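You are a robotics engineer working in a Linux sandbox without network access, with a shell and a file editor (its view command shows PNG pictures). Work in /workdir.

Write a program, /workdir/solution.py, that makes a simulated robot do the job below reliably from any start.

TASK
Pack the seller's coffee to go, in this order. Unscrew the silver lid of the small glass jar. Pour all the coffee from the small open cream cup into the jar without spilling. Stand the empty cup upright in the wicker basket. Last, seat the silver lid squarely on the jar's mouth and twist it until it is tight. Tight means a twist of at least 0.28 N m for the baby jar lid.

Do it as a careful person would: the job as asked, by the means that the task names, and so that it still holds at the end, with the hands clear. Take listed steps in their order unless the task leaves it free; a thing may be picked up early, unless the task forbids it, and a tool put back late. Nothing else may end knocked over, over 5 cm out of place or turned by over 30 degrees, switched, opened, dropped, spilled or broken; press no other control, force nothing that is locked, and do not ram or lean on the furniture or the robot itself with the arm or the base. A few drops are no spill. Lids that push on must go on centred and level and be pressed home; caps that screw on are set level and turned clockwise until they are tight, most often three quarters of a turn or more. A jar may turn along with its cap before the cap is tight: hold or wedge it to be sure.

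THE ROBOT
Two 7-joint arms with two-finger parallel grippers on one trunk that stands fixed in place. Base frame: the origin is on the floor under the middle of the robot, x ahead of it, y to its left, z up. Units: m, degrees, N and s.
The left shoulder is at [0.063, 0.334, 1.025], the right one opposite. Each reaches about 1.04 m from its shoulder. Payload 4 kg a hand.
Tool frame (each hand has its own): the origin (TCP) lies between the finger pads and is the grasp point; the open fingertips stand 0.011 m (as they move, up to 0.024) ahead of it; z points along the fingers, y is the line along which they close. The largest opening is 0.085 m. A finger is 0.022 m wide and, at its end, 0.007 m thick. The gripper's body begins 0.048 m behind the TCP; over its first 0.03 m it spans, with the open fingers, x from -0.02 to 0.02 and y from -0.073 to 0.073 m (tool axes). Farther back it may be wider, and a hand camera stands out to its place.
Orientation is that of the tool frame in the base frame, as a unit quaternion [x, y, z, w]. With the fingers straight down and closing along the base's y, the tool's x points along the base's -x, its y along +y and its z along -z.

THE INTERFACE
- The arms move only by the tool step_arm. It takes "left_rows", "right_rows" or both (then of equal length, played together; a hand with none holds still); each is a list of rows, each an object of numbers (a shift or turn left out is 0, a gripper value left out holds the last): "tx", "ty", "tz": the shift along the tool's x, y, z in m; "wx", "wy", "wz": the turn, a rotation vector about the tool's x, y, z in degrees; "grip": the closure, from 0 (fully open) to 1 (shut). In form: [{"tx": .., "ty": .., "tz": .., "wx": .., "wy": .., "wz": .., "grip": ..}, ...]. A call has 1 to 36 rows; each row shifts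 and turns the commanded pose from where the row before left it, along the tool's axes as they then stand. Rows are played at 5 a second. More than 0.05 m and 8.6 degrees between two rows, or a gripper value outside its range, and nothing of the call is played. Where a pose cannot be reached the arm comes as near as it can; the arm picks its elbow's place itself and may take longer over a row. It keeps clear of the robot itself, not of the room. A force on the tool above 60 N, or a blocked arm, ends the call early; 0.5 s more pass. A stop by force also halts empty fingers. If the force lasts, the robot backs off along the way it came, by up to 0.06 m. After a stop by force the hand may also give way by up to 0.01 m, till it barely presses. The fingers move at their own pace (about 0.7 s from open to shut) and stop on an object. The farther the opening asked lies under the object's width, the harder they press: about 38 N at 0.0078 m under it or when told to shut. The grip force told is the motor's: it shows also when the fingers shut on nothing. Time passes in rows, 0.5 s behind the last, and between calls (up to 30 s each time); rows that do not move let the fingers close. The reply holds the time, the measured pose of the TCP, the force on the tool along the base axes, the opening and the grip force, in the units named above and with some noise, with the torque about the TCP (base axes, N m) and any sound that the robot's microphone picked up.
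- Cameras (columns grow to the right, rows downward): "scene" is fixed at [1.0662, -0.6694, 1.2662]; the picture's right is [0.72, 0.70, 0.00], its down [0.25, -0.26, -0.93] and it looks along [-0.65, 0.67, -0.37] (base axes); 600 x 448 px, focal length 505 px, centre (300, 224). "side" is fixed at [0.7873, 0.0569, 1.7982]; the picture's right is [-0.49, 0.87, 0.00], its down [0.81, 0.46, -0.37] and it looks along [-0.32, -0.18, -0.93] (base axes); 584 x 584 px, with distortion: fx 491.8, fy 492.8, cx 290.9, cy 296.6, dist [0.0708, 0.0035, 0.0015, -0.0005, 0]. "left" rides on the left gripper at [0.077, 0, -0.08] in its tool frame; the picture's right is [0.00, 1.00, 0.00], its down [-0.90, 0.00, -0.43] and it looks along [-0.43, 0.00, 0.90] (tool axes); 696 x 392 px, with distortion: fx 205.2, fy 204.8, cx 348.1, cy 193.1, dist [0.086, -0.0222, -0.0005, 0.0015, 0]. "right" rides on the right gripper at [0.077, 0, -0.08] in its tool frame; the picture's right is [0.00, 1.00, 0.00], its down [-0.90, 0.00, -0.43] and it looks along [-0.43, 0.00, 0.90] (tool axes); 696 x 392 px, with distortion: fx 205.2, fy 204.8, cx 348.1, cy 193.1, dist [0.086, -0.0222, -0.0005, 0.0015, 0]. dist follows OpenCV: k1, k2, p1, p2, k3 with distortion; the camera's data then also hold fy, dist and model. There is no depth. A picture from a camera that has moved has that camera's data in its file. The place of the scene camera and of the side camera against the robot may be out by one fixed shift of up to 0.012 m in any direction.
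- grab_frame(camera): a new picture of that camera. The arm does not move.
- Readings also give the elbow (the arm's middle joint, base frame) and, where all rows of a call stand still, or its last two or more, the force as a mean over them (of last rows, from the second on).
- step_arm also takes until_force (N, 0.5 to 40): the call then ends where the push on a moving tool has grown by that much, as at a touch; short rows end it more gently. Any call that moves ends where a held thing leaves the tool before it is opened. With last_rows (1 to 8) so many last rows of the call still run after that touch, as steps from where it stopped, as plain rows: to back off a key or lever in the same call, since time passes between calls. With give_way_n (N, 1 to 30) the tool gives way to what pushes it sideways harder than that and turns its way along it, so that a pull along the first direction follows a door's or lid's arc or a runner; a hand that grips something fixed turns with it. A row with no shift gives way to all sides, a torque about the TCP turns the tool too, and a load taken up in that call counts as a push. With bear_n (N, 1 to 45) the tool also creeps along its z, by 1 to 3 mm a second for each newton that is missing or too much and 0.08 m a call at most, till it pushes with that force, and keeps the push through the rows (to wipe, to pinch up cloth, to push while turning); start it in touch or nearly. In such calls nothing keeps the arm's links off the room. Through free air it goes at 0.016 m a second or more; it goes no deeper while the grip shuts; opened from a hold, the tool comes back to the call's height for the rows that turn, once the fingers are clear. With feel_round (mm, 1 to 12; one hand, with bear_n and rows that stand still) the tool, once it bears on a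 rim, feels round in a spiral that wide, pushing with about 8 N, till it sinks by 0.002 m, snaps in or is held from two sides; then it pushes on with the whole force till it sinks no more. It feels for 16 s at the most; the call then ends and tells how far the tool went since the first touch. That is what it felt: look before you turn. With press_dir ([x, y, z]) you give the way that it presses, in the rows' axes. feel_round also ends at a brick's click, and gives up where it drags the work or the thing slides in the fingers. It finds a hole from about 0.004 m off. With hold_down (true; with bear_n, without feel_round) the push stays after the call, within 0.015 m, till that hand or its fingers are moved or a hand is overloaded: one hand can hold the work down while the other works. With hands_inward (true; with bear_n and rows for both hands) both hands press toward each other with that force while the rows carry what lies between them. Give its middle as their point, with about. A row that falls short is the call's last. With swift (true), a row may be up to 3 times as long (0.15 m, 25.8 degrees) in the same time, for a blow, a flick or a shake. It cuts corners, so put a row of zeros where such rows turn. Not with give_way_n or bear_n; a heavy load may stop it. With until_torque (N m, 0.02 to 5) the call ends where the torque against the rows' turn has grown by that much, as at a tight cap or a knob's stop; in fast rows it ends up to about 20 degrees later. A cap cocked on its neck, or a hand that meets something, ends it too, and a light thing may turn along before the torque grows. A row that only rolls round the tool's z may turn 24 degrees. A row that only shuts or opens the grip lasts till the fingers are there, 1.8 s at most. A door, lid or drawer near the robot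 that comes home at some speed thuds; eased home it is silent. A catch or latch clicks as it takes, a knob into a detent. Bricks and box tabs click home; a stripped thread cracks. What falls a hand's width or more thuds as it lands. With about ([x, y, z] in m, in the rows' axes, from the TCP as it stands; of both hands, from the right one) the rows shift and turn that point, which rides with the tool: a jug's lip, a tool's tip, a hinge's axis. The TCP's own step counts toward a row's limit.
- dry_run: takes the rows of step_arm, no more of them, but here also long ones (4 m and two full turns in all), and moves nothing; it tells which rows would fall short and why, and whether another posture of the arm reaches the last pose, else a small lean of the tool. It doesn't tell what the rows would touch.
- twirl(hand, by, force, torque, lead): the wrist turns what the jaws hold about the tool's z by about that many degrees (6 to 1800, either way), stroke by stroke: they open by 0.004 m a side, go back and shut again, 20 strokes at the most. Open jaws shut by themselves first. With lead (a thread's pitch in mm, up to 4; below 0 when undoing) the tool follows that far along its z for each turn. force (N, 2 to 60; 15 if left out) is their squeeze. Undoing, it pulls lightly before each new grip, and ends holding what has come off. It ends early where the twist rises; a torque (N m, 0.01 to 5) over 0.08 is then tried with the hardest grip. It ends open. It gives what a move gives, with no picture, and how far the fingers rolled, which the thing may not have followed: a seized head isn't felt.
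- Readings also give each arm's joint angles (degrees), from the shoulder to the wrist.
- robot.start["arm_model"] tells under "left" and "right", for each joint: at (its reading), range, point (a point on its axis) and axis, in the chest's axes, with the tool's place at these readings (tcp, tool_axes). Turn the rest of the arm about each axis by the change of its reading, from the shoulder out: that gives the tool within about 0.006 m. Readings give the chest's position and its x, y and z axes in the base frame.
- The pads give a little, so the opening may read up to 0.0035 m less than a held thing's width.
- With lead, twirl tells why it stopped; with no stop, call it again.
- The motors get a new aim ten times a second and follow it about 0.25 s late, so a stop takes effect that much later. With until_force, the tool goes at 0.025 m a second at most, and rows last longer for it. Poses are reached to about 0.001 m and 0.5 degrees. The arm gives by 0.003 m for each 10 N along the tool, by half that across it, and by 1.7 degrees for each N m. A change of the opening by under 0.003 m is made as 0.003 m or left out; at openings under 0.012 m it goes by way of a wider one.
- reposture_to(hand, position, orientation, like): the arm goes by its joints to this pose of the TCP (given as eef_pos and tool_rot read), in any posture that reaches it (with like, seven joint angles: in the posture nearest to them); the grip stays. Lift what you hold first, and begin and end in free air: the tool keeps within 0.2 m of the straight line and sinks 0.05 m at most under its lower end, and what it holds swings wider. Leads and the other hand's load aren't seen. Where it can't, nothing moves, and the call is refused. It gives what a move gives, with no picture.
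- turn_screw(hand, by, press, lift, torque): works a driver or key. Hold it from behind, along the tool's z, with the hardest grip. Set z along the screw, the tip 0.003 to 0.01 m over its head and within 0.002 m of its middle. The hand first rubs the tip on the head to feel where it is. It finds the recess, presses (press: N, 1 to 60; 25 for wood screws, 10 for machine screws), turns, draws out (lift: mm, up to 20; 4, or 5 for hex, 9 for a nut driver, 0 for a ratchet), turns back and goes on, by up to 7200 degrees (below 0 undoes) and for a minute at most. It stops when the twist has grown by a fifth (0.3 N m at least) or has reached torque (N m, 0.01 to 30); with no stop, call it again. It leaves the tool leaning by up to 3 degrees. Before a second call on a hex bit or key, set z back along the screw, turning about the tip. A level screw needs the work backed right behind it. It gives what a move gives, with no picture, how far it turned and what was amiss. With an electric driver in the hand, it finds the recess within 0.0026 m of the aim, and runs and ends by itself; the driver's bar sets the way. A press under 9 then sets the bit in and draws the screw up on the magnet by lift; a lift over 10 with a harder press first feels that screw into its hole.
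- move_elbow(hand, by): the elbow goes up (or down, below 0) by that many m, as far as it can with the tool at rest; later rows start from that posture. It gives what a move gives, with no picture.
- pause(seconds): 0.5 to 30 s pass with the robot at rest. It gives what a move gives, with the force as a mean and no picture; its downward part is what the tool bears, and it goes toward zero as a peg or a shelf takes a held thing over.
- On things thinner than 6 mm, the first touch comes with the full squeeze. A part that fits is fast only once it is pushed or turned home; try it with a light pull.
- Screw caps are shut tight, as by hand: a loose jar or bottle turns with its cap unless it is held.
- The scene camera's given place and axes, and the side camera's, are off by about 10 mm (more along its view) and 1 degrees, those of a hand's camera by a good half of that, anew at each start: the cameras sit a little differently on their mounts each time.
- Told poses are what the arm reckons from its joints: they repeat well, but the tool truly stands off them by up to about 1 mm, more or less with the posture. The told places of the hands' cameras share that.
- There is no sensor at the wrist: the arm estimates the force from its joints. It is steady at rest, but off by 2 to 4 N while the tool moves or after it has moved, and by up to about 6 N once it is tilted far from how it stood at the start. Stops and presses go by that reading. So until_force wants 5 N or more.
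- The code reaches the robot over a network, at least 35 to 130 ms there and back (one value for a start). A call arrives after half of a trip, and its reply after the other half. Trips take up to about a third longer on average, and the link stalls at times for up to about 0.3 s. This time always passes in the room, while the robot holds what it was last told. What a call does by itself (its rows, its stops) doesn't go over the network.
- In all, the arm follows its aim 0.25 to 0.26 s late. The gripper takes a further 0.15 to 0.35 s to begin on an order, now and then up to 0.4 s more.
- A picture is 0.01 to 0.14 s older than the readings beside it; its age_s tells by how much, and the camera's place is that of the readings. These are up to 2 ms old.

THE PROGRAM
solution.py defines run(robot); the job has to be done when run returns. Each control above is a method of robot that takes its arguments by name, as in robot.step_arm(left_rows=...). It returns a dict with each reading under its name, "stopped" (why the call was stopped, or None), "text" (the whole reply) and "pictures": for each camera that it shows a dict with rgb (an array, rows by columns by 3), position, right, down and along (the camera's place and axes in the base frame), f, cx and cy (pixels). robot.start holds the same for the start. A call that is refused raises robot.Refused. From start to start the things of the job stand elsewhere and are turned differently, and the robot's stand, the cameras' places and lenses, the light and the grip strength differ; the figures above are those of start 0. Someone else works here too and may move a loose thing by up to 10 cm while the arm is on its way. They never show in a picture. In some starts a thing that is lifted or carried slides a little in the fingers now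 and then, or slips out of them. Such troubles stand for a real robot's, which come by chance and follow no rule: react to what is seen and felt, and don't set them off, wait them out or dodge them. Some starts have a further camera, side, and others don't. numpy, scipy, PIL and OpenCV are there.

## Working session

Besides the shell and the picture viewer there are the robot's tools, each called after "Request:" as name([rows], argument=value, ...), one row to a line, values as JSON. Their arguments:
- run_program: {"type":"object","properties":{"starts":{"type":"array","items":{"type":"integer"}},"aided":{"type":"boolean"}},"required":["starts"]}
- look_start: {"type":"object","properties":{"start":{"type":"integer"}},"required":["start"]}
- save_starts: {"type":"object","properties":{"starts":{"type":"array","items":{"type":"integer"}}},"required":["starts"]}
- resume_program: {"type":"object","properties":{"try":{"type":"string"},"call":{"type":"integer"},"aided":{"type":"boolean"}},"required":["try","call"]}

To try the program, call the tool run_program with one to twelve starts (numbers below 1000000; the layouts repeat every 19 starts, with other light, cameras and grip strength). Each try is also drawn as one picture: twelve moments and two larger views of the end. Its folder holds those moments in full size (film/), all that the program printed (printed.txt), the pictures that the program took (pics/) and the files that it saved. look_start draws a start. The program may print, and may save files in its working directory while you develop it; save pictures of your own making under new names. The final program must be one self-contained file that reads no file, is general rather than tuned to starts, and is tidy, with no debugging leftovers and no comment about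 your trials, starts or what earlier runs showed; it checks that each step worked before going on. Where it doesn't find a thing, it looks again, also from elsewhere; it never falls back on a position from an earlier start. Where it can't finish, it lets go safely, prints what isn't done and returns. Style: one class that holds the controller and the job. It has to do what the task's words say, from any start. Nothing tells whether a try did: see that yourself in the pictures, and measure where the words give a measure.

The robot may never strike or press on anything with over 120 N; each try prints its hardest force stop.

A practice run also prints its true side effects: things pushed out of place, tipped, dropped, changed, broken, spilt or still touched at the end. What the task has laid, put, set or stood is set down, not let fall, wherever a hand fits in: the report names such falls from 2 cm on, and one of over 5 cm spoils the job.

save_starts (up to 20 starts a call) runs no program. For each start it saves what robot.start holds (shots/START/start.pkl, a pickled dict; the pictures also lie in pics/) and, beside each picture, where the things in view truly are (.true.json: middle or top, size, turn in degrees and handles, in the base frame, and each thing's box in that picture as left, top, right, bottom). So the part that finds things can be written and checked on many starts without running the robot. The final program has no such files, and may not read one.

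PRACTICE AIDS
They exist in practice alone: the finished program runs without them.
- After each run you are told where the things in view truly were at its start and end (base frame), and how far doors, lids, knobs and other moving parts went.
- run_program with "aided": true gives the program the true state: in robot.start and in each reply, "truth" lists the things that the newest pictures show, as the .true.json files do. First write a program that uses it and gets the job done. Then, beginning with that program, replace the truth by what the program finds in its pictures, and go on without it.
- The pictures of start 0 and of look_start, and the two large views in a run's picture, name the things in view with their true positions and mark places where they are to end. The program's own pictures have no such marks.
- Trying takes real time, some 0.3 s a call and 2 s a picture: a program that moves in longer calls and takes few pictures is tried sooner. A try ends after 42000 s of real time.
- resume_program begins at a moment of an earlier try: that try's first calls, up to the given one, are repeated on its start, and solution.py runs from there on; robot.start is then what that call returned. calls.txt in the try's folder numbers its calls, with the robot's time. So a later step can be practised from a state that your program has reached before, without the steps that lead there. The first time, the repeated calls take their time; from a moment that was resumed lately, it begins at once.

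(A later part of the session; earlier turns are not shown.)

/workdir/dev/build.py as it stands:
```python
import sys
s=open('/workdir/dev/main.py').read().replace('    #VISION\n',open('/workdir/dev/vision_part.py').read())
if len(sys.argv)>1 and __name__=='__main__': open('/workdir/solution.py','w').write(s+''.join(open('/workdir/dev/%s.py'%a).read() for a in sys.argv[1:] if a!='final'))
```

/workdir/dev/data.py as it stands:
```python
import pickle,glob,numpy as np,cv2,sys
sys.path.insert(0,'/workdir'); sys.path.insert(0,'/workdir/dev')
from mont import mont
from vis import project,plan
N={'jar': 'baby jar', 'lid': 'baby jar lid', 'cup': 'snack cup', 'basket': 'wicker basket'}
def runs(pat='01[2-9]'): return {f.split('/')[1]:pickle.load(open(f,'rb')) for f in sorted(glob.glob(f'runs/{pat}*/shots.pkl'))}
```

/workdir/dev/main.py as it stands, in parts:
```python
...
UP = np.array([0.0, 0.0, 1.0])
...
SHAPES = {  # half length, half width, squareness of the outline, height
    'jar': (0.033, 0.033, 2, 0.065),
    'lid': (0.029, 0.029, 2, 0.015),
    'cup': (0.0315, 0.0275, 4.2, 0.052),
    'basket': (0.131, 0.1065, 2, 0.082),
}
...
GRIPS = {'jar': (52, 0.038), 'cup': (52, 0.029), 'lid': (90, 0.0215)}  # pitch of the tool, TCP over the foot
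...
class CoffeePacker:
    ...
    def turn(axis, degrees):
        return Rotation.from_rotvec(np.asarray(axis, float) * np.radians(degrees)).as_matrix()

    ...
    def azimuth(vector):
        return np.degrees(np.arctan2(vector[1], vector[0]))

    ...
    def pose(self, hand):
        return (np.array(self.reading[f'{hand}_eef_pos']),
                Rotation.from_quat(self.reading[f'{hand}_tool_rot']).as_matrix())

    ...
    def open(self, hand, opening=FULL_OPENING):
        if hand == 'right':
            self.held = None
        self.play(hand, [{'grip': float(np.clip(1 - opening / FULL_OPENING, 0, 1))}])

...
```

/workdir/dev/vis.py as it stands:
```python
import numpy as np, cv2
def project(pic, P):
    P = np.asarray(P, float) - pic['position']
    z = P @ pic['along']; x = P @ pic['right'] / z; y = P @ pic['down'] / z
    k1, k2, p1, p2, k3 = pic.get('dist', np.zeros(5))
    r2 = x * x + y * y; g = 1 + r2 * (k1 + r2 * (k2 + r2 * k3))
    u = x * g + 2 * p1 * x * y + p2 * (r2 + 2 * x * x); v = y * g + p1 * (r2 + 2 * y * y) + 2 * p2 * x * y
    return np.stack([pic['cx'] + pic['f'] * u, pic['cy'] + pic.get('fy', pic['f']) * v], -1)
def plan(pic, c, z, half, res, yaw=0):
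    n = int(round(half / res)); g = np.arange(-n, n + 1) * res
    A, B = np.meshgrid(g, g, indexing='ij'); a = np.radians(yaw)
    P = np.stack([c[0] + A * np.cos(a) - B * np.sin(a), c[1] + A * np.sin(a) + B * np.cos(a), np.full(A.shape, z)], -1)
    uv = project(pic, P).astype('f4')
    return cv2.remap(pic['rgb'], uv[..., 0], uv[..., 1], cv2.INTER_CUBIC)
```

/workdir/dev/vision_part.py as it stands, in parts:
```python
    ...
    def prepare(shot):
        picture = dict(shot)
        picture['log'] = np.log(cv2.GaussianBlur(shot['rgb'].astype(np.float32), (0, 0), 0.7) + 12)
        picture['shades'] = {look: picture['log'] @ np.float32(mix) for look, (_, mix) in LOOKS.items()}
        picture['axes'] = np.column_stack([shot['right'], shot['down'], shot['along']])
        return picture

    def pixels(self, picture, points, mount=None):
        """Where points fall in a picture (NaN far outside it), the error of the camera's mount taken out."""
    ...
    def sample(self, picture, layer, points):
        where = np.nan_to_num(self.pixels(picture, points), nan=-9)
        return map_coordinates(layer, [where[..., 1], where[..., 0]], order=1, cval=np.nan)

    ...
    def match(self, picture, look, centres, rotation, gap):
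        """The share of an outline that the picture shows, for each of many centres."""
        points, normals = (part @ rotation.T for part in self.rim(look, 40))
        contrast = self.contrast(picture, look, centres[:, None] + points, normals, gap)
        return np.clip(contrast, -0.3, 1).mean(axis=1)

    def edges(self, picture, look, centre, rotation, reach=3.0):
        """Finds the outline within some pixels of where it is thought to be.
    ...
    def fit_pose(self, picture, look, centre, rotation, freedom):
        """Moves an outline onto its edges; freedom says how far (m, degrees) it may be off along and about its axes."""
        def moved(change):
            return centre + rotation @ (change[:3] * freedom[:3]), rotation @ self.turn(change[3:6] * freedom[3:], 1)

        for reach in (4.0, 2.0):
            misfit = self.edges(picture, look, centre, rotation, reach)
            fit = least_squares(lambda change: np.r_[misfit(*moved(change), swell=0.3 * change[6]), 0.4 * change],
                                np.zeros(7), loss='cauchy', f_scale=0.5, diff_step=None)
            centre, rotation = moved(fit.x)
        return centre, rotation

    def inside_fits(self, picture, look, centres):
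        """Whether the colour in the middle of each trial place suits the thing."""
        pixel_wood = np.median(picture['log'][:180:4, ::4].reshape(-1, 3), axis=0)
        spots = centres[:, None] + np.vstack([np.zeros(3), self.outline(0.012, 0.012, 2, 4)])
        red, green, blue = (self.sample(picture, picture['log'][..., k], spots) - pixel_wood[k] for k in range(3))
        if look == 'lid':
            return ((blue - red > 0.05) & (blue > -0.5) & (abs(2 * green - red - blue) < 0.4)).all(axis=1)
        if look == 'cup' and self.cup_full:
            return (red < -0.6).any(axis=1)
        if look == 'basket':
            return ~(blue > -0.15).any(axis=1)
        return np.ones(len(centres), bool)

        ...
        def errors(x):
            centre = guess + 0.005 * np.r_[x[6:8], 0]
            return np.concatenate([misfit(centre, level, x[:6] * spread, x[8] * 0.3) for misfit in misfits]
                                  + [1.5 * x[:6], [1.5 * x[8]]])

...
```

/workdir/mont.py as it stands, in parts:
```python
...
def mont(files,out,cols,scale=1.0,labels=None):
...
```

View /workdir/m.png

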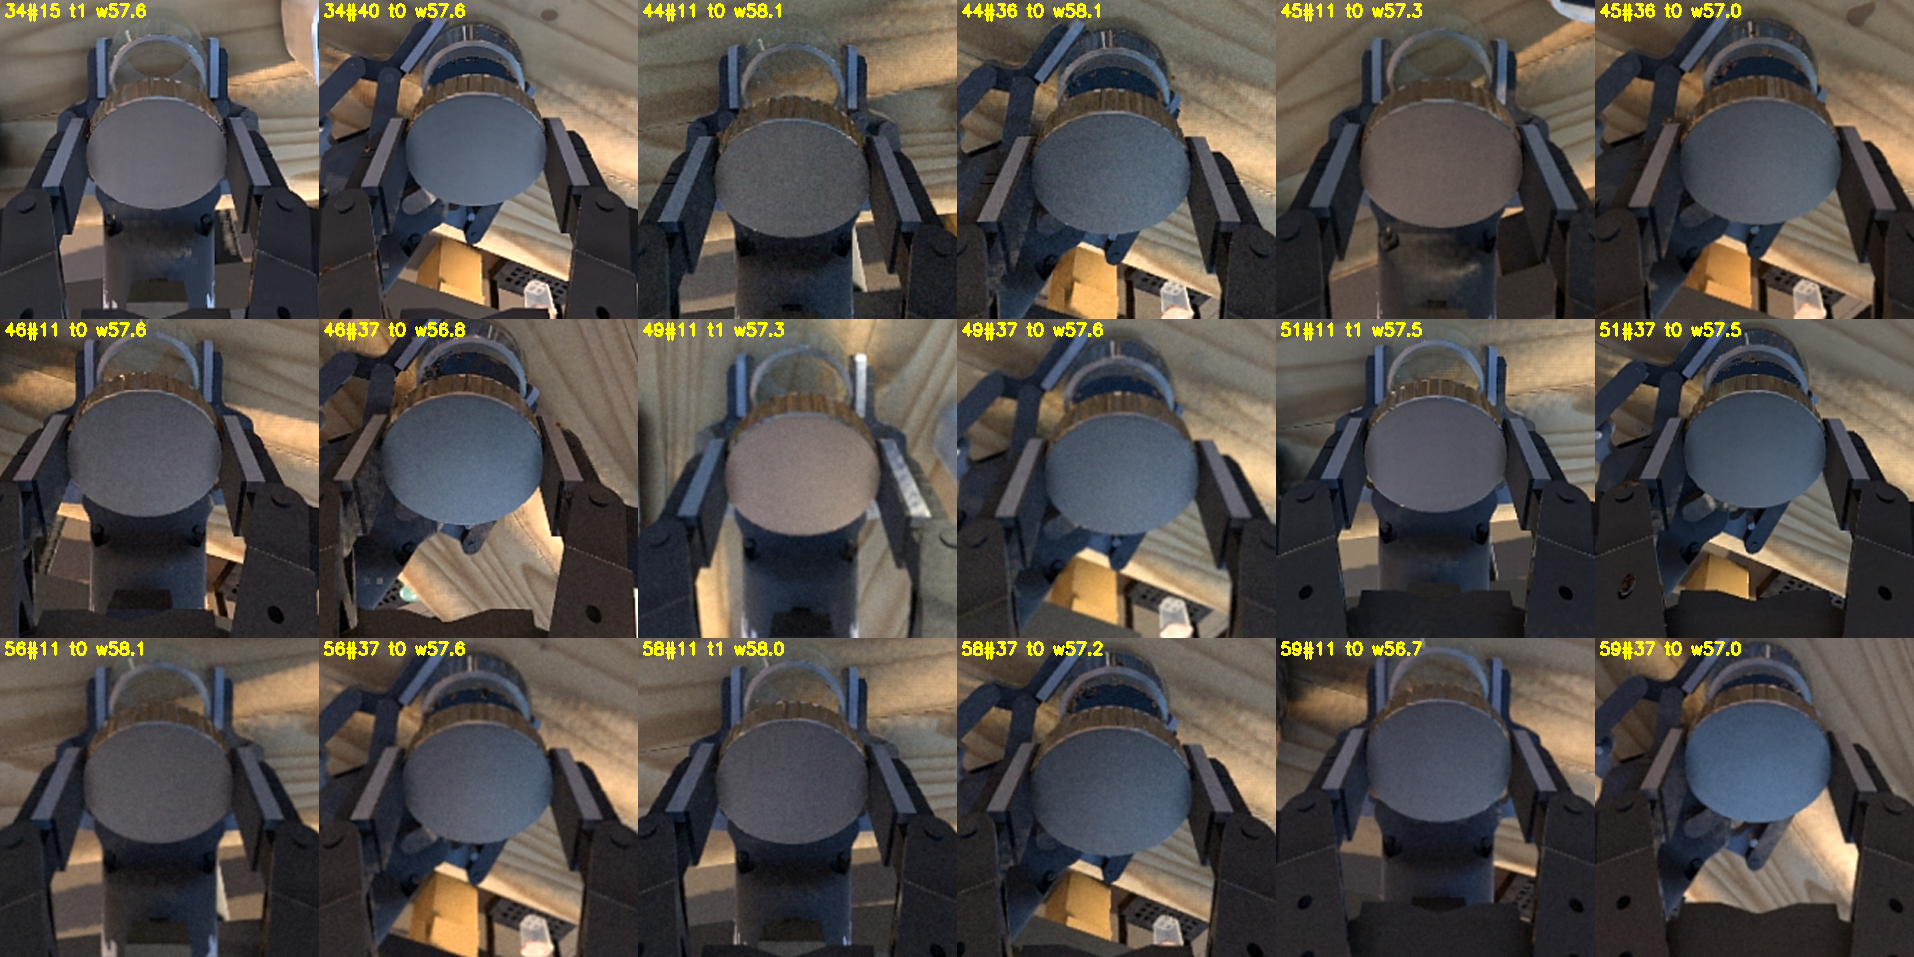

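```bash
cd /workdir && for r in 014_start58 014_start46; do grep -n "shut_jar>take" runs/$r/log.txt | head -1; L=$(grep -n "shut_jar>take" runs/$r/log.txt | head -1 | cut -d: -f1); sed -n "$L,$((L+22))p" runs/$r/log.txt | cut -c1-230; done; grep -n -A8 "put_aside" runs/014_start58/log.txt | cut -c1-200 | head -20
```

```text
94:103 209.1 shut_jar>take>travel r [0.6289, -0.2394, 0.9504] q [15, 40, 13, 66, -9, 74, -14] F [-0.2, 1.0, 1.2] Tz 0.16 0.27 w 0.0776 0.1 
103 209.1 shut_jar>take>travel r [0.6289, -0.2394, 0.9504] q [15, 40, 13, 66, -9, 74, -14] F [-0.2, 1.0, 1.2] Tz 0.16 0.27 w 0.0776 0.1 
104 209.9 shut_jar>take>open r [0.6286, -0.24, 0.9504] q [15, 40, 13, 66, -9, 74, -14] F [1.1, 0.7, 1.1] Tz 0.15 0.29 w 0.0776 0.0 
106 213.1 shut_jar>take r [0.6302, -0.2394, 0.8858] q [15, 44, 12, 71, -9, 66, -13] F [-0.4, -0.2, 1.6] Tz 0.14 0.26 w 0.0776 0.1 
108 214.9 shut_jar>take r [0.6298, -0.2403, 0.8567] q [15, 46, 12, 74, -10, 61, -13] F [0.6, 0.2, 1.5] Tz 0.08 0.3 w 0.0776 0.0 
110 216.9 shut_jar>take r [0.6301, -0.2406, 0.8213] q [14, 49, 11, 75, -10, 58, -12] F [0.5, 1.0, -1.1] Tz 0.17 0.28 w 0.0776 0.1 
111 218.8 shut_jar>take>shut_on r [0.63, -0.2407, 0.8215] q [15, 49, 11, 75, -10, 58, -12] F [0.4, 1.0, -0.8] Tz 0.16 0.27 w 0.0572 37.7 
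112 222.0 shut_jar>take>glide r [0.63, -0.2406, 0.9056] q [16, 43, 14, 69, -10, 69, -12] F [0.4, -0.6, -0.6] Tz -0.02 0.29 w 0.0572 36.3 
      moved baby jar lid [0.63, -0.24, 0.808] -> [0.629, -0.24, 0.899] 119.0 0
   in hand lid [-1.1 -0.4 -0.9] tilt 0
114 224.8 shut_jar>glide r [0.6291, -0.0981, 0.9062] q [24, 48, 4, 58, -3, 74, 9] F [-0.2, 0.7, 0.7] Tz -0.01 0.29 w 0.0572 36.7 
      moved baby jar lid [0.629, -0.24, 0.899] -> [0.629, -0.098, 0.899] 159.0 0
   in hand lid [-0.  -0.1 -0.3] tilt 0
116 226.3 shut_jar>glide r [0.6278, -0.0994, 0.8827] q [24, 49, 4, 60, -3, 71, 10] F [-0.3, -0.8, 1.7] Tz 0.17 0.28 w 0.0572 36.3 
      moved baby jar lid [0.629, -0.098, 0.899] -> [0.627, -0.099, 0.876] 160.0 0
117 231.1 shut_jar r [0.6284, -0.0991, 0.8679] q [24, 50, 3, 62, -3, 69, 10] F [0.0, -0.2, 1.1] Tz 0.13 0.26 w 0.0572 36.8 stopped in row 21 (right hand): the force on the tool changed by as much as was asked; the commanded pose n
      moved baby jar lid [0.627, -0.099, 0.876] -> [0.628, -0.099, 0.861] 160.0 0
118 232.5 shut_jar>tighten>regrip_lid>open r [0.6284, -0.0992, 0.8679] q [24, 50, 3, 62, -3, 69, 10] F [-0.1, -0.4, 0.7] Tz 0.17 0.25 w 0.072 0.1 
119 233.2 shut_jar>tighten>regrip_lid r [0.6276, -0.0994, 0.8747] q [24, 49, 3, 62, -3, 68, 9] F [-0.1, -0.6, 0.5] Tz -0.02 0.25 w 0.072 0.1 
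120 235.1 shut_jar>tighten>regrip_lid>shut_on r [0.6276, -0.0995, 0.8748] q [24, 49, 4, 62, -3, 68, 9] F [-0.1, -1.1, 0.2] Tz 0.0 0.27 w 0.0572 37.7 
121 236.5 shut_jar>tighten r [0.6276, -0.0995, 0.8747] q [24, 49, 5, 62, -4, 68, 2] F [-1.6, 0.4, 0.4] Tz 0.11 0.24 w 0.0572 37.7 
122 237.8 shut_jar>tighten r [0.6276, -0.0994, 0.8746] q [25, 49, 7, 62, -6, 69, -5] F [0.5, 1.8, -0.7] Tz 0.09 0.25 w 0.0572 37.5 
123 239.2 shut_jar>tighten r [0.6276, -0.0994, 0.8745] q [26, 49, 9, 62, -7, 69, -12] F [-0.6, 0.4, 2.0] Tz 0.1 0.25 w 0.0572 38.2 
124 240.6 shut_jar>tighten r [0.6276, -0.0993, 0.8744] q [27, 49, 11, 62, -8, 69, -19] F [-0.5, -0.1, -0.2] Tz 0.2 0.26 w 0.0572 37.7 
94:103 201.9 shut_jar>take>travel r [0.5702, -0.3005, 0.9503] q [-6, 33, -16, 81, 9, 67, -27] F [-0.8, -1.9, 0.3] Tz 0.01 -0.03 w 0.0775 0.0 
103 201.9 shut_jar>take>travel r [0.5702, -0.3005, 0.9503] q [-6, 33, -16, 81, 9, 67, -27] F [-0.8, -1.9, 0.3] Tz 0.01 -0.03 w 0.0775 0.0 
104 202.6 shut_jar>take>open r [0.5702, -0.3004, 0.9505] q [-6, 33, -16, 81, 9, 68, -27] F [-0.6, -1.8, 0.6] Tz 0.0 -0.04 w 0.0775 0.0 
106 205.7 shut_jar>take r [0.5692, -0.3001, 0.8864] q [-7, 37, -16, 87, 12, 58, -29] F [-2.3, -1.5, 3.1] Tz 0.06 -0.05 w 0.0775 0.1 
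108 207.5 shut_jar>take r [0.5699, -0.2997, 0.8566] q [-6, 40, -16, 88, 12, 54, -30] F [-1.8, -2.6, 2.4] Tz 0.04 -0.05 w 0.0775 0.0 
110 209.5 shut_jar>take r [0.5701, -0.3002, 0.8207] q [-6, 43, -15, 90, 13, 49, -30] F [-3.0, -2.5, 1.4] Tz -0.04 -0.05 w 0.0775 0.1 
111 211.2 shut_jar>take>shut_on r [0.5701, -0.3002, 0.8212] q [-6, 43, -15, 90, 13, 49, -30] F [-2.6, -1.9, 1.8] Tz -0.05 -0.03 w 0.0571 30.6 
112 214.3 shut_jar>take>glide r [0.5707, -0.3004, 0.9061] q [-6, 36, -16, 84, 10, 61, -28] F [-0.2, -2.0, 1.6] Tz 0.03 -0.03 w 0.0568 30.2 
      moved baby jar lid [0.57, -0.301, 0.808] -> [0.57, -0.301, 0.898] 86.0 0
   in hand lid [-0.5  0.8  0.6] tilt 0
114 218.7 shut_jar>glide r [0.6285, -0.0988, 0.9067] q [9, 52, -32, 58, 26, 77, 23] F [-1.6, -2.9, -0.4] Tz -0.07 0.22 w 0.0568 30.4 
      moved baby jar lid [0.57, -0.301, 0.898] -> [0.628, -0.099, 0.898] 162.0 0
   in hand lid [-0.4 -0.3  1.2] tilt 0
116 220.1 shut_jar>glide r [0.6304, -0.1, 0.8847] q [9, 53, -32, 59, 26, 74, 23] F [-1.2, -2.7, 1.2] Tz 0.06 0.21 w 0.0568 30.6 
      moved baby jar lid [0.628, -0.099, 0.898] -> [0.63, -0.101, 0.877] 162.0 0
117 224.7 shut_jar r [0.6297, -0.0997, 0.8691] q [9, 54, -31, 60, 26, 72, 23] F [-1.8, -3.5, 1.7] Tz 0.15 0.29 w 0.0568 30.0 stopped in row 20 (right hand): the force on the tool changed by as much as was asked; the commanded pose
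      moved baby jar lid [0.63, -0.101, 0.877] -> [0.63, -0.1, 0.861] 162.0 0
118 226.0 shut_jar>tighten>regrip_lid>open r [0.6297, -0.0997, 0.8691] q [9, 54, -31, 60, 26, 72, 23] F [-1.7, -3.7, 1.3] Tz 0.13 0.29 w 0.0721 0.1 
119 226.8 shut_jar>tighten>regrip_lid r [0.6309, -0.1003, 0.8749] q [9, 54, -32, 60, 26, 73, 23] F [-1.8, -2.4, 1.2] Tz -0.05 0.3 w 0.0721 0.0 
120 228.4 shut_jar>tighten>regrip_lid>shut_on r [0.6304, -0.0998, 0.875] q [8, 54, -32, 60, 26, 72, 23] F [-3.4, -2.1, 1.1] Tz 0.07 0.28 w 0.0571 30.2 
121 229.8 shut_jar>tighten r [0.6306, -0.0993, 0.875] q [9, 53, -30, 60, 25, 72, 16] F [-5.2, -0.5, 1.1] Tz 0.03 0.27 w 0.0571 30.4 
122 231.1 shut_jar>tighten r [0.6307, -0.0994, 0.875] q [10, 53, -28, 60, 23, 72, 9] F [-4.5, -0.7, 1.4] Tz 0.14 0.12 w 0.0571 30.8 
123 232.4 shut_jar>tighten r [0.6303, -0.0997, 0.8749] q [10, 52, -26, 60, 21, 71, 2] F [-3.9, 0.9, 2.5] Tz 0.04 0.05 w 0.0571 30.7 
124 233.8 shut_jar>tighten r [0.6302, -0.0993, 0.8748] q [11, 52, -24, 61, 20, 70, -5] F [-2.6, -0.7, 3.4] Tz 0.03 0.19 w 0.0571 30.5 
36:44 100.1 unscrew>put_aside>glide r [0.6302, -0.2409, 0.9197] q [9, 42, 1, 68, -1, 70, 1] F [0.3, 1.5, 1.4] Tz -0.01 0.2 w 0.058 0.7 
37-      moved baby jar lid [0.629, -0.099, 0.907] -> [0.629, -0.241, 0.907] 120.0 1
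38:45 102.5 put_aside>put>glide r [0.6311, -0.2398, 0.8316] q [9, 48, 1, 74, 0, 58, 1] F [-0.4, 0.8, 1.7] Tz 0.21 0.2 w 0.058 37.6 
39-      moved baby jar lid [0.629, -0.241, 0.907] -> [0.63, -0.24, 0.819] 121.0 0
40:46 105.0 unscrew>put_aside>put r [0.631, -0.2397, 0.8207] q [9, 48, 1, 75, 0, 56, 1] F [-0.2, 1.2, 2.9] Tz 0.05 0.17 w 0.058 37.8 stopped in row 10 (right hand): the force on the tool changed by as
41-      moved baby jar lid [0.63, -0.24, 0.819] -> [0.63, -0.24, 0.808] 121.0 0
42:47 106.2 unscrew>put_aside>put>open r [0.6309, -0.2397, 0.8206] q [9, 48, 1, 75, 0, 56, 1] F [0.0, 1.2, 2.3] Tz 0.04 0.18 w 0.0736 0.0 
43:48 107.7 unscrew>put_aside>put r [0.6314, -0.24, 0.8713] q [9, 45, 1, 72, 0, 63, 1] F [-0.2, -0.3, -0.9] Tz -0.11 0.17 w 0.0736 0.1 
44:49 109.1 unscrew>put_aside>put>rise r [0.6318, -0.2402, 0.9499] q [9, 41, 1, 65, 0, 74, 1] F [-1.1, -0.5, 1.3] Tz 0.03 0.17 w 0.0736 0.1 
45-51 110.4 unscrew>release_jar>open l [0.627, -0.0989, 0.8265] q [57, 61, 5, 100, -51, -54, 13] F [0.9, -1.0, 4.8] Tz 0.03 0.17 w 0.0848 0.0 
46-52 113.1 unscrew>release_jar l [0.4919, -0.0758, 0.9697] q [69, 37, 2, 118, -69, -57, 24] F [1.8, 0.0, 3.4] Tz 0.0 0.06 w 0.0848 0.1 
47-53 120.1 unscrew>release_jar>park_left>travel l [0.3594, 0.5801, 1.1505] q [-47, -6, 2, 98, -13, 66, 33] F [0.7, -0.6, 0.6] Tz 0.16 0.24 w 0.0848 0.0 
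48-54 126.1 pour>take>travel r [0.5329, -0.4112, 0.9497] q [9, 17, 2, 121, 64, 30, -102] F [-2.0, -0.3, 2.0] Tz 0.23 0.09 w 0.0736 0.0 
49-55 127.2 pour>take>open r [0.533, -0.4112, 0.9499] q [8, 17, 1, 121, 63, 31, -101] F [-1.8, -0.4, 1.3] Tz 0.13 0.1 w 0.0816 0.1 
50-57 130.1 pour>take r [0.5327, -0.4109, 0.8938] q [13, 24, 7, 125, 82, 25, -124] F [-0.4, -0.6, 2.2] Tz 0.27 0.1 w 0.0816 0.0 
51-59 131.6 pour>take r [0.5335, -0.4108, 0.8745] q [14, 27, 8, 126, 90, 24, -133] F [1.3, -0.1, 2.7] Tz 0.11 0.09 w 0.0816 0.1 
52-61 134.0 pour>take r [0.5332, -0.4109, 0.8293] q [11, 34, 4, 128, 110, 27, -155] F [-1.6, 0.2, 3.4] Tz 0.2 0.11 w 0.0816 0.0 
```

```bash
cd /workdir && cat > dev/vt6.py <<'E'
exec(open('dev/data.py').read())
from build import s as SRC
exec(SRC)
import json,time
class Rb: start={}
M=json.load(open('dev/mounts.json'))
class B(CoffeePacker):
    def measure_held(self, picture, name, top, axes):
        position, rotation = self.pose('right')
        centre, turned = position + rotation @ top, rotation @ axes
        rim = centre + self.rim(name, 40)[0] @ turned.T * (0.5 if name == 'lid' else 0.9)
        if name == 'lid':
            face = [np.nanmedian(self.sample(picture, picture['log'][..., k], rim)) for k in range(3)]
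            unlike = np.linalg.norm((picture['log'] - face) @ [[1, -7], [1, 0], [1, 7]], axis=2)
            shade = -np.minimum(unlike, 1.3)
        else:
            shade = picture['shades'][name]
            level = np.nanpercentile(self.sample(picture, shade, rim), 50)
            shade = np.clip(shade, level - LO, level - HI)*GAIN
        picture = {**picture, 'shades': {name: shade}}
        self.dbg=shade
        steps = np.arange(-0.012, 0.0121, 0.001)
        slides = np.stack(np.meshgrid(steps, [0], steps), -1).reshape(-1, 3)
        centres = position + (top + slides) @ rotation.T
        tilts = np.arange(-18, 19, 3)
        trials = [rotation @ self.turn([0, 1, 0], tilt) @ axes for tilt in tilts]
        scores = np.array([self.match(picture, name, centres, trial, 0.0009) for trial in trials])
        scores -= 3*np.linalg.norm(slides, axis=1) + 0.002 * abs(tilts)[:, None]
        tilt, slide = np.unravel_index(scores.argmax(), scores.shape)
        if name=='cup':
            alongy=np.argmax(abs(axes[1])); fr=[.005,.005,.005,0.3,0.3,1]; fr[3+alongy]=5; fr[alongy]=.001
        else:
            alongy=np.argmax(abs(axes[1])); fr=[.005,.005,.005,0.3,0.3,0]; fr[3+alongy]=5; fr[alongy]=.001
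        centre, turned = self.fit_pose(picture, name, centres[slide], trials[tilt], np.array(fr))
        return rotation.T @ (centre - position), rotation.T @ turned, scores.max()
LO,HI,GAIN=2.0,.5,1
ims=[];labs=[]
name=sys.argv[1]
for k,S in runs('01[34]').items():
    a=B(Rb); a.mount=np.array(M[k]); last=None; out=[]
    for i,s in enumerate(S):
        if s['tag']!='hand' or s['held']!=name:
            if s['tag'] in('lid','cup'): last=None
            continue
        p=a.prepare(s['pic']); T=s['truth'][N[name]]; a.reading=s['state']; pos,R=a.pose('right')
        if last is None:
            top=R.T@UP*(SHAPES[name][3]-GRIPS[name][1]); ax=R.T@a.turn(UP,T['yaw'] if name=='cup' else a.azimuth(R[:,0]))
        top,ax,sc=a.measure_held(p,name,top,ax); last=1
        W=R@ax; c=pos+R@top-W[:,2]*SHAPES[name][3]/2
        e=R.T@(c-T['centre'])*1e3; f=np.cross(R[:,1],UP)
        out.append('%.2f %4.1f %4.1f %4.1f t%3.0f/%d'%(sc,*e,np.degrees(np.arcsin(W[:,2]@f)),T['tilt']))
        if len(out) in(1,3):
            im=cv2.normalize(a.dbg,None,0,255,cv2.NORM_MINMAX).astype('u1'); im=cv2.cvtColor(im,8)//2+s['pic']['rgb'][...,::-1]//2
            im=cv2.resize(im[150:370,238:458],None,fx=1.45,fy=1.45)
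            for q in a.pixels(p,a.rim(name,40)[0]@W.T+pos+R@top): cv2.circle(im,tuple(int(round(x)) for x in (q-[238,150]+.5)*1.45-.5),1,(0,0,255),-1)
            ims.append(im);labs.append('%s#%d'%(k[9:],i))
    print(k[9:],' | '.join(out))
mont(ims[-18:],'m.png',6,1,labs[-18:])
E
python3 dev/vt6.py lid; python3 dev/vt6.py cup
```

```text
30 0.54 -2.9  0.6  2.1 t  1/0
34 0.62 -3.6 -0.5  2.5 t -2/1 | 0.65 -3.1 -0.7  3.6 t -1/0 | 0.62 -4.3 -0.8  3.4 t -2/0
39 0.57 -1.7  0.8  1.9 t -3/0
40 
44 0.65 -3.5 -0.6  2.1 t -0/0 | 0.52 -3.9 -0.6  2.9 t -2/0 | 0.58 -4.3  0.5  2.5 t -2/0
45 0.66 -3.5 -0.0  2.6 t -1/0 | 0.46 -3.2  0.6  2.4 t -0/0 | 0.55 -4.0  0.7  3.4 t -2/0
46 0.61 -1.8 -0.5  3.6 t -2/0 | 0.53 -2.1 -1.3  3.7 t -3/0 | 0.43 -2.9  0.4  3.8 t -1/0
49 0.61 -2.8  0.5  2.3 t -0/1 | 0.59 -3.3 -0.5  3.8 t -4/0 | 0.60 -4.6 -0.1  2.9 t -2/0
51 0.67 -2.1  0.7  3.8 t -2/1 | 0.54 -1.9  0.8  3.5 t -1/0 | 0.64 -2.8  0.7  3.5 t -1/0
56 0.63 -3.7  0.3  2.3 t -3/0 | 0.34 -3.4  0.8  2.5 t -0/0 | 0.41 -5.6  0.0  4.1 t -2/0
58 0.61 -2.2  0.6  2.0 t -2/1 | 0.56 -2.3  0.4  3.1 t -2/0 | 0.54 -4.2  0.2  2.5 t -1/0
59 0.53 -3.4  1.2  4.6 t -3/0 | 0.62 -3.0  0.1  6.2 t -6/0 | 0.58 -3.3  0.4  4.7 t  1/0
30 0.71  0.6 -1.0  2.5 t 13/0 | 0.65  0.7 -0.6  3.4 t 12/0
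34 0.75 -1.4  0.5  3.8 t  5/0 | 0.80 -1.9 -1.7  4.2 t  4/0 | 0.81 -3.0 -1.5  4.3 t  5/1 | 0.79 -1.9 -2.2  3.5 t  6/1 | 0.82 -0.6 -1.9  3.7 t  7/1
39 0.90 -1.0  0.4  2.3 t  3/0 | 0.85 -2.7  1.6  3.7 t  4/0
40 
44 0.67  1.4 -0.0 -0.8 t  3/0 | 0.85  0.2 -0.4 -0.9 t -1/0 | 0.84 -1.7 -1.3  1.7 t -1/4 | 0.65 -2.0 -1.5  2.3 t -0/4 | 0.75 -1.4 -1.3  0.9 t -1/7
45 0.64 -10.6  1.3  8.9 t  2/0 | 0.29 -3.3 -0.0  2.8 t -1/0 | 0.65 -1.0  0.6  0.1 t -5/2 | 0.67 -3.4  0.1  2.5 t  1/2 | 0.66 -10.1  0.7  9.2 t -2/6
46 0.86 -0.3 -1.0  4.3 t  4/0 | 0.60 -7.1 -2.7  8.5 t -4/0 | 0.48  9.2 -2.6 -1.0 t 10/6 | 0.53 12.8 -1.4 -1.9 t 17/6 | 0.69  6.9 -0.9 -0.0 t  7/7
49 0.81 -3.5 -0.0  0.3 t -3/0 | 0.77 -3.5 -0.3 -0.9 t -3/0 | 0.67  0.9 -0.8 -1.6 t  9/0 | 0.63 -2.4 -0.2 -0.3 t -1/0 | 0.77 -1.3  0.0  1.1 t  0/0
51 0.85  1.1  0.1  0.1 t  1/0 | 0.81  0.5 -0.1  0.8 t  2/0 | 0.79  4.8 -0.2  0.6 t 18/0 | 0.76  3.1 -0.4  0.0 t  3/0 | 0.82  1.3  0.1 -0.0 t -1/0
56 0.74  2.2 -1.2  1.1 t 20/0 | 0.63 -1.5 -2.5  4.2 t  5/0 | 0.67  3.6 -2.9  1.3 t  5/4 | 0.70  2.8 -2.5  3.5 t  5/7 | 0.81 -11.4 -1.9 14.2 t -4/12
58 0.90 -3.0  0.8  3.3 t  5/0 | 0.84 -2.5  0.0  3.2 t  4/0 | 0.84 -3.0 -0.4  2.2 t -1/6 | 0.83  7.0  0.1 -2.0 t 13/6 | 0.84  1.2  0.3 -0.7 t -0/6
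59 0.85  7.7 -0.6 -2.1 t 31/0 | 0.56 -0.8  0.6  2.4 t -3/4 | 0.84  2.3  0.6 -0.3 t -2/8 | 0.83  2.9 -0.0  1.0 t  1/8 | 0.73  2.9  0.3  1.9 t -0/14
```

View /workdir/m.png

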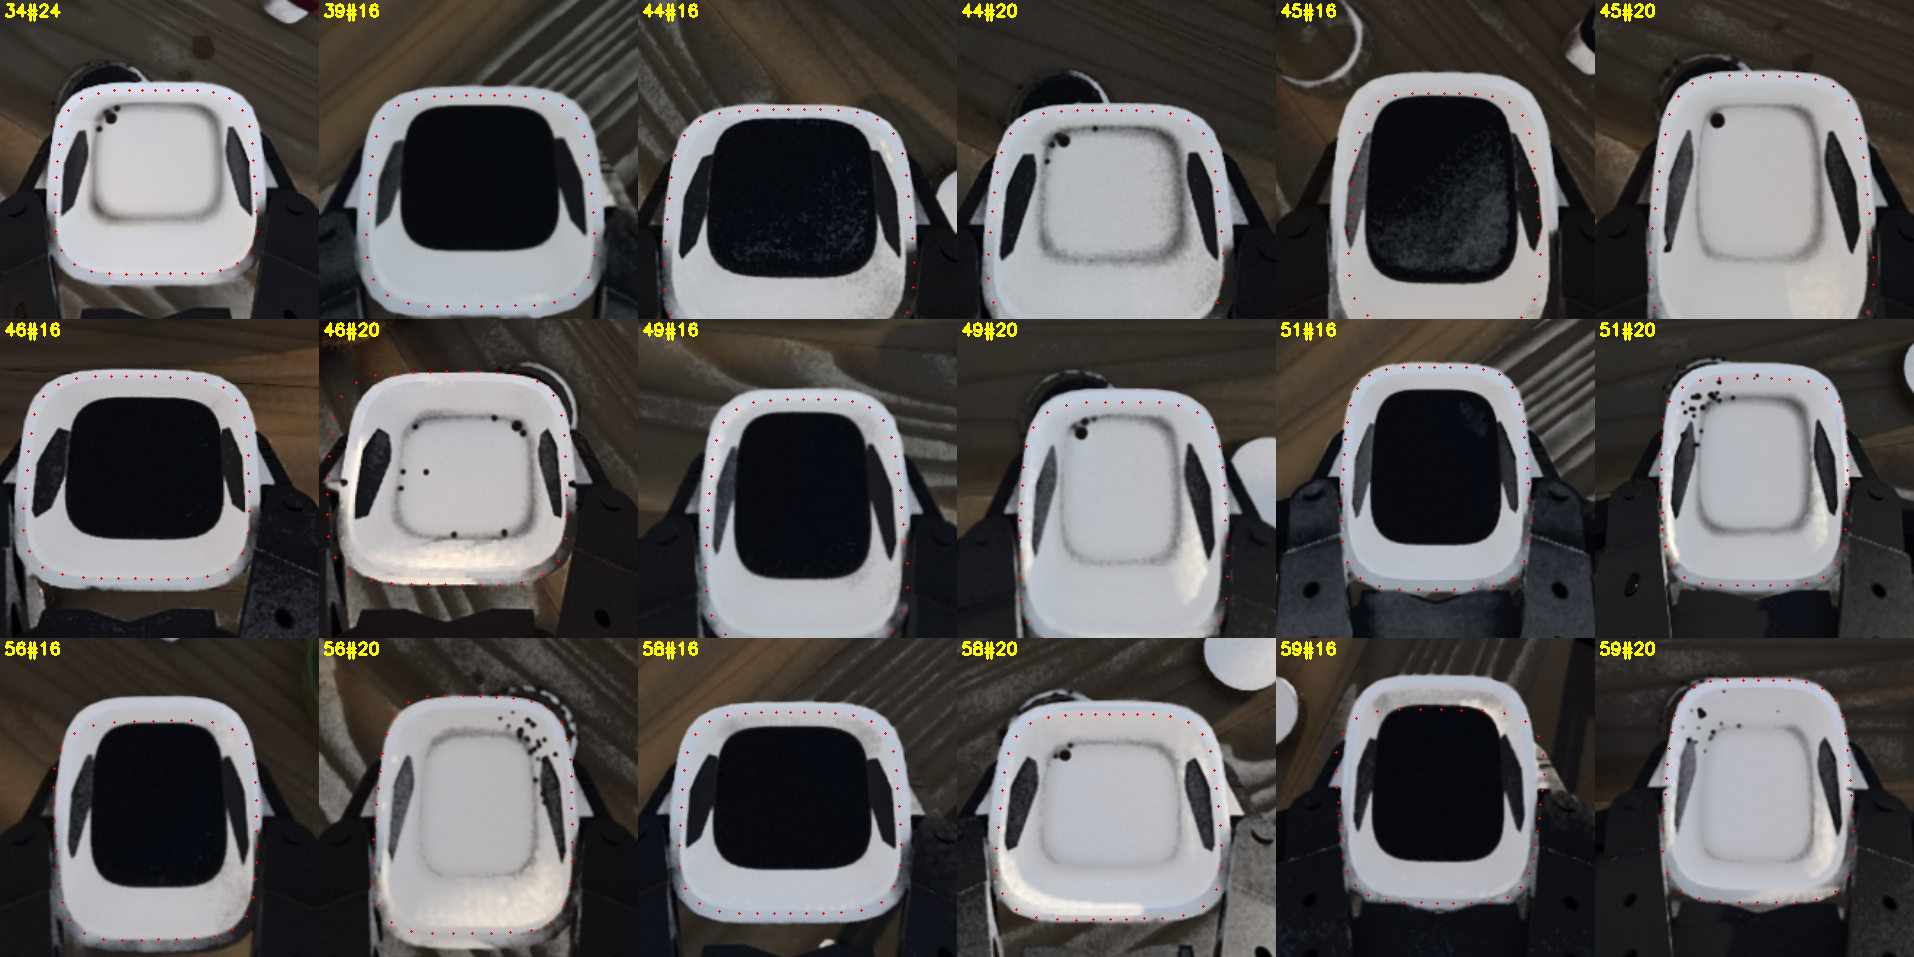

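```bash
cd /workdir && python3 - <<'E'
p='dev/vision_part.py'; s=open(p).read()
old=s[s.index("        for reach in (4.0, 2.0):"):s.index("    def inside_fits")]
new='''        def errors(change):
            off = misfit(*moved(change), swell=0.3 * change[6])
            return np.r_[0.6 * np.sign(off) * np.sqrt(np.log1p((off / 0.6) ** 2)), np.array([1] * 6 + [4]) * 0.5 * change]

        for reach in (4.0, 2.0):
            misfit = self.edges(picture, look, centre, rotation, reach)
            centre, rotation = moved(least_squares(errors, np.zeros(7)).x)
        return centre, rotation

'''
open(p,'w').write(s.replace(old,new))
E
python3 dev/vt6.py lid; python3 dev/vt6.py cup; python3 dev/vt2.py | grep -v hand
```

```text
30 0.54 -2.8  0.6  2.0 t  1/0
34 0.62 -4.2 -0.7  3.1 t -3/1 | 0.65 -3.2 -0.7  3.7 t -1/0 | 0.62 -4.4 -0.8  3.5 t -2/0
39 0.57 -2.1  0.9  2.3 t -3/0
40 
44 0.65 -3.5 -0.6  2.0 t -0/0 | 0.52 -3.9 -0.6  2.9 t -2/0 | 0.57 -4.2  0.5  2.4 t -2/0
45 0.66 -3.5 -0.1  2.6 t -1/0 | 0.46 -3.1  0.6  2.3 t -0/0 | 0.55 -4.0  0.7  3.3 t -2/0
46 0.61 -2.0 -0.4  3.9 t -2/0 | 0.53 -2.2 -1.4  3.8 t -3/0 | 0.43 -2.7  0.3  3.7 t -1/0
49 0.61 -2.8  0.5  2.3 t -0/1 | 0.59 -3.3 -0.6  3.7 t -3/0 | 0.60 -4.7 -0.1  3.0 t -2/0
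51 0.67 -2.0  0.8  3.6 t -2/1 | 0.54 -2.0  0.9  3.6 t -1/0 | 0.64 -2.9  0.7  3.5 t -1/0
56 0.63 -3.5  0.3  2.2 t -2/0 | 0.34 -3.5  0.8  2.7 t -0/0 | 0.41 -5.7  0.0  4.4 t -3/0
58 0.61 -2.4  0.6  2.2 t -2/1 | 0.56 -2.4  0.5  3.4 t -2/0 | 0.53 -4.1  0.1  2.5 t -1/0
59 0.53 -3.4  1.2  4.6 t -3/0 | 0.62 -3.0  0.1  6.2 t -6/0 | 0.58 -3.3  0.4  4.7 t  0/0
30 0.71  2.2 -0.1 -2.0 t  2/0 | 0.74  3.7  0.7  1.6 t  8/0
34 0.75  3.7  0.3 -2.2 t  2/0 | 0.82  2.5 -1.1 -1.4 t  2/0 | 0.81  2.1 -1.0 -1.9 t  2/1 | 0.83  2.5 -1.5 -2.5 t  2/1 | 0.84  2.9 -1.1 -1.6 t  3/1
39 0.90  4.6  0.5 -2.7 t  2/0 | 0.85  3.4  1.7 -2.2 t  2/0
40 
44 0.67  3.2  0.3 -2.1 t  2/0 | 0.85  3.2 -0.1 -1.6 t  2/0 | 0.85  2.4 -0.2 -2.7 t -3/4 | 0.84  1.4 -0.1 -2.0 t -3/4 | 0.87  2.7 -0.1 -2.9 t -4/7
45 0.64  3.7  0.4  0.3 t  7/0 | 0.67  3.1 -0.8  0.7 t  6/0 | 0.71  3.5 -0.0  1.1 t  5/2 | 0.73  2.7 -0.4  0.7 t  5/2 | 0.73  3.1 -0.3  3.0 t  5/6
46 0.86  3.8 -0.2 -1.1 t  3/0 | 0.69  3.6  0.4 -0.9 t  3/0 | 0.82  3.9 -0.2 -0.6 t -2/6 | 0.85  4.0  0.2 -0.3 t -2/6 | 0.81  3.6 -0.4 -0.9 t -4/7
49 0.81  3.0 -0.2 -3.2 t  0/0 | 0.82  1.8 -0.1 -3.4 t -0/0 | 0.69  2.0 -0.9 -3.3 t  0/0 | 0.70  2.4 -0.2 -2.9 t -0/0 | 0.80  2.7 -0.1 -3.1 t -0/0
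51 0.85  3.6  0.3 -1.4 t  3/0 | 0.82  3.3  0.1 -1.2 t  2/0 | 0.80  3.4  0.0 -1.5 t  2/0 | 0.79  3.2 -0.4 -0.5 t  1/0 | 0.80  3.2  0.4 -1.0 t  2/0
56 0.74  1.3 -0.5 -1.5 t  1/0 | 0.78  2.8 -1.1  1.0 t  7/0 | 0.72  2.1 -0.5 -2.2 t -3/4 | 0.75  1.8 -0.4 -1.7 t -6/7 | 0.62  2.0 -0.9 -1.2 t -6/12
58 0.90  2.0  1.1 -2.0 t  2/0 | 0.88  2.2  0.7 -1.8 t  2/0 | 0.81  2.7 -0.3 -1.3 t -2/6 | 0.87  1.9 -0.0 -2.1 t -3/6 | 0.87  2.4  0.3 -1.9 t -2/6
59 0.85  3.0 -0.6 -0.7 t  4/0 | 0.77  2.9  0.8 -0.1 t  1/4 | 0.83  2.8  0.6 -1.0 t -3/8 | 0.81  3.0 -0.1 -0.0 t -2/8 | 0.73  2.9  0.3  1.8 t -0/14
cup:s0           n 13 score min 0.62 (start49#0) med 0.80 | err med 1.0 max 6.2 (start39#0) | ang max 89.4 | false max 0.32 | 0.07s
basket:s0        n 12 score min 0.00 (start39#0) med 0.27 | err med 13.4 max 35.7 (start39#0) | ang max 85.2 | false max 0.51 | 0.04s
cup:s1           n 13 score min 0.55 (start40#1) med 0.83 | err med 1.2 max 8.4 (start39#1) | ang max 88.5 | false max 0.43 | 0.06s
basket:s1        n 13 score min 0.51 (start58#1) med 0.70 | err med 4.3 max 5.6 (start40#1) | ang max 7.7 | false max 0.53 | 0.05s
cup:s2           n 13 score min 0.42 (start38#2) med 0.66 | err med 4.3 max 10.6 (start38#2) | ang max 89.7 | false max 0.36 | 0.06s
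basket:s2        n 13 score min 0.72 (start56#2) med 0.82 | err med 2.7 max 5.3 (start56#2) | ang max 6.3 | false max 0.37 | 0.04s
lid:             n 17 score min 0.89 (start49#6) med 0.96 | err med 0.8 max 1.8 (start39#6) | ang max 0.0 | false max 0.26 | 0.02s
lid:H            n 57 score min 0.70 (start30#10) med 0.93 | err med 0.6 max 2.0 (start39#7) | ang max 0.0 | false max 0.32 | 0.02s
lid:table        n 52 score min 0.80 (start45#34) med 1.00 | err med 1.0 max 2.1 (start56#26) | ang max 0.0 | false max 0.40 | 0.02s
cup:full         n 36 score min 0.66 (start39#14) med 0.86 | err med 1.2 max 2.4 (start49#13) | ang max 2.6 | false max 0.44 | 0.08s
neck:emptycup    n 24 score min 0.63 (start30#18) med 0.89 | err med 0.9 max 2.1 (start56#18) | ang max 0.0 | false max 0.34 | 0.02s
basket:held      n 20 score min 0.00 (start38#22) med 0.00 | err med 3.1 max 4.4 (start58#24) | ang max 0.0 | false max 0.42 | 0.00s
neck:full        n 20 score min 0.67 (start46#27) med 0.77 | err med 0.8 max 2.5 (start46#27) | ang max 0.0 | false max 0.19 | 0.02s
neck:fullH       n 40 score min 0.71 (start34#32) med 0.83 | err med 0.8 max 2.1 (start46#31) | ang max 0.0 | false max 0.25 | 0.02s
cup:inbasket     n  6 score min 0.76 (start49#25) med 0.86 | err med 2.0 max 3.5 (start56#25) | ang max 1.3 | false max 0.29 | 0.08s
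```

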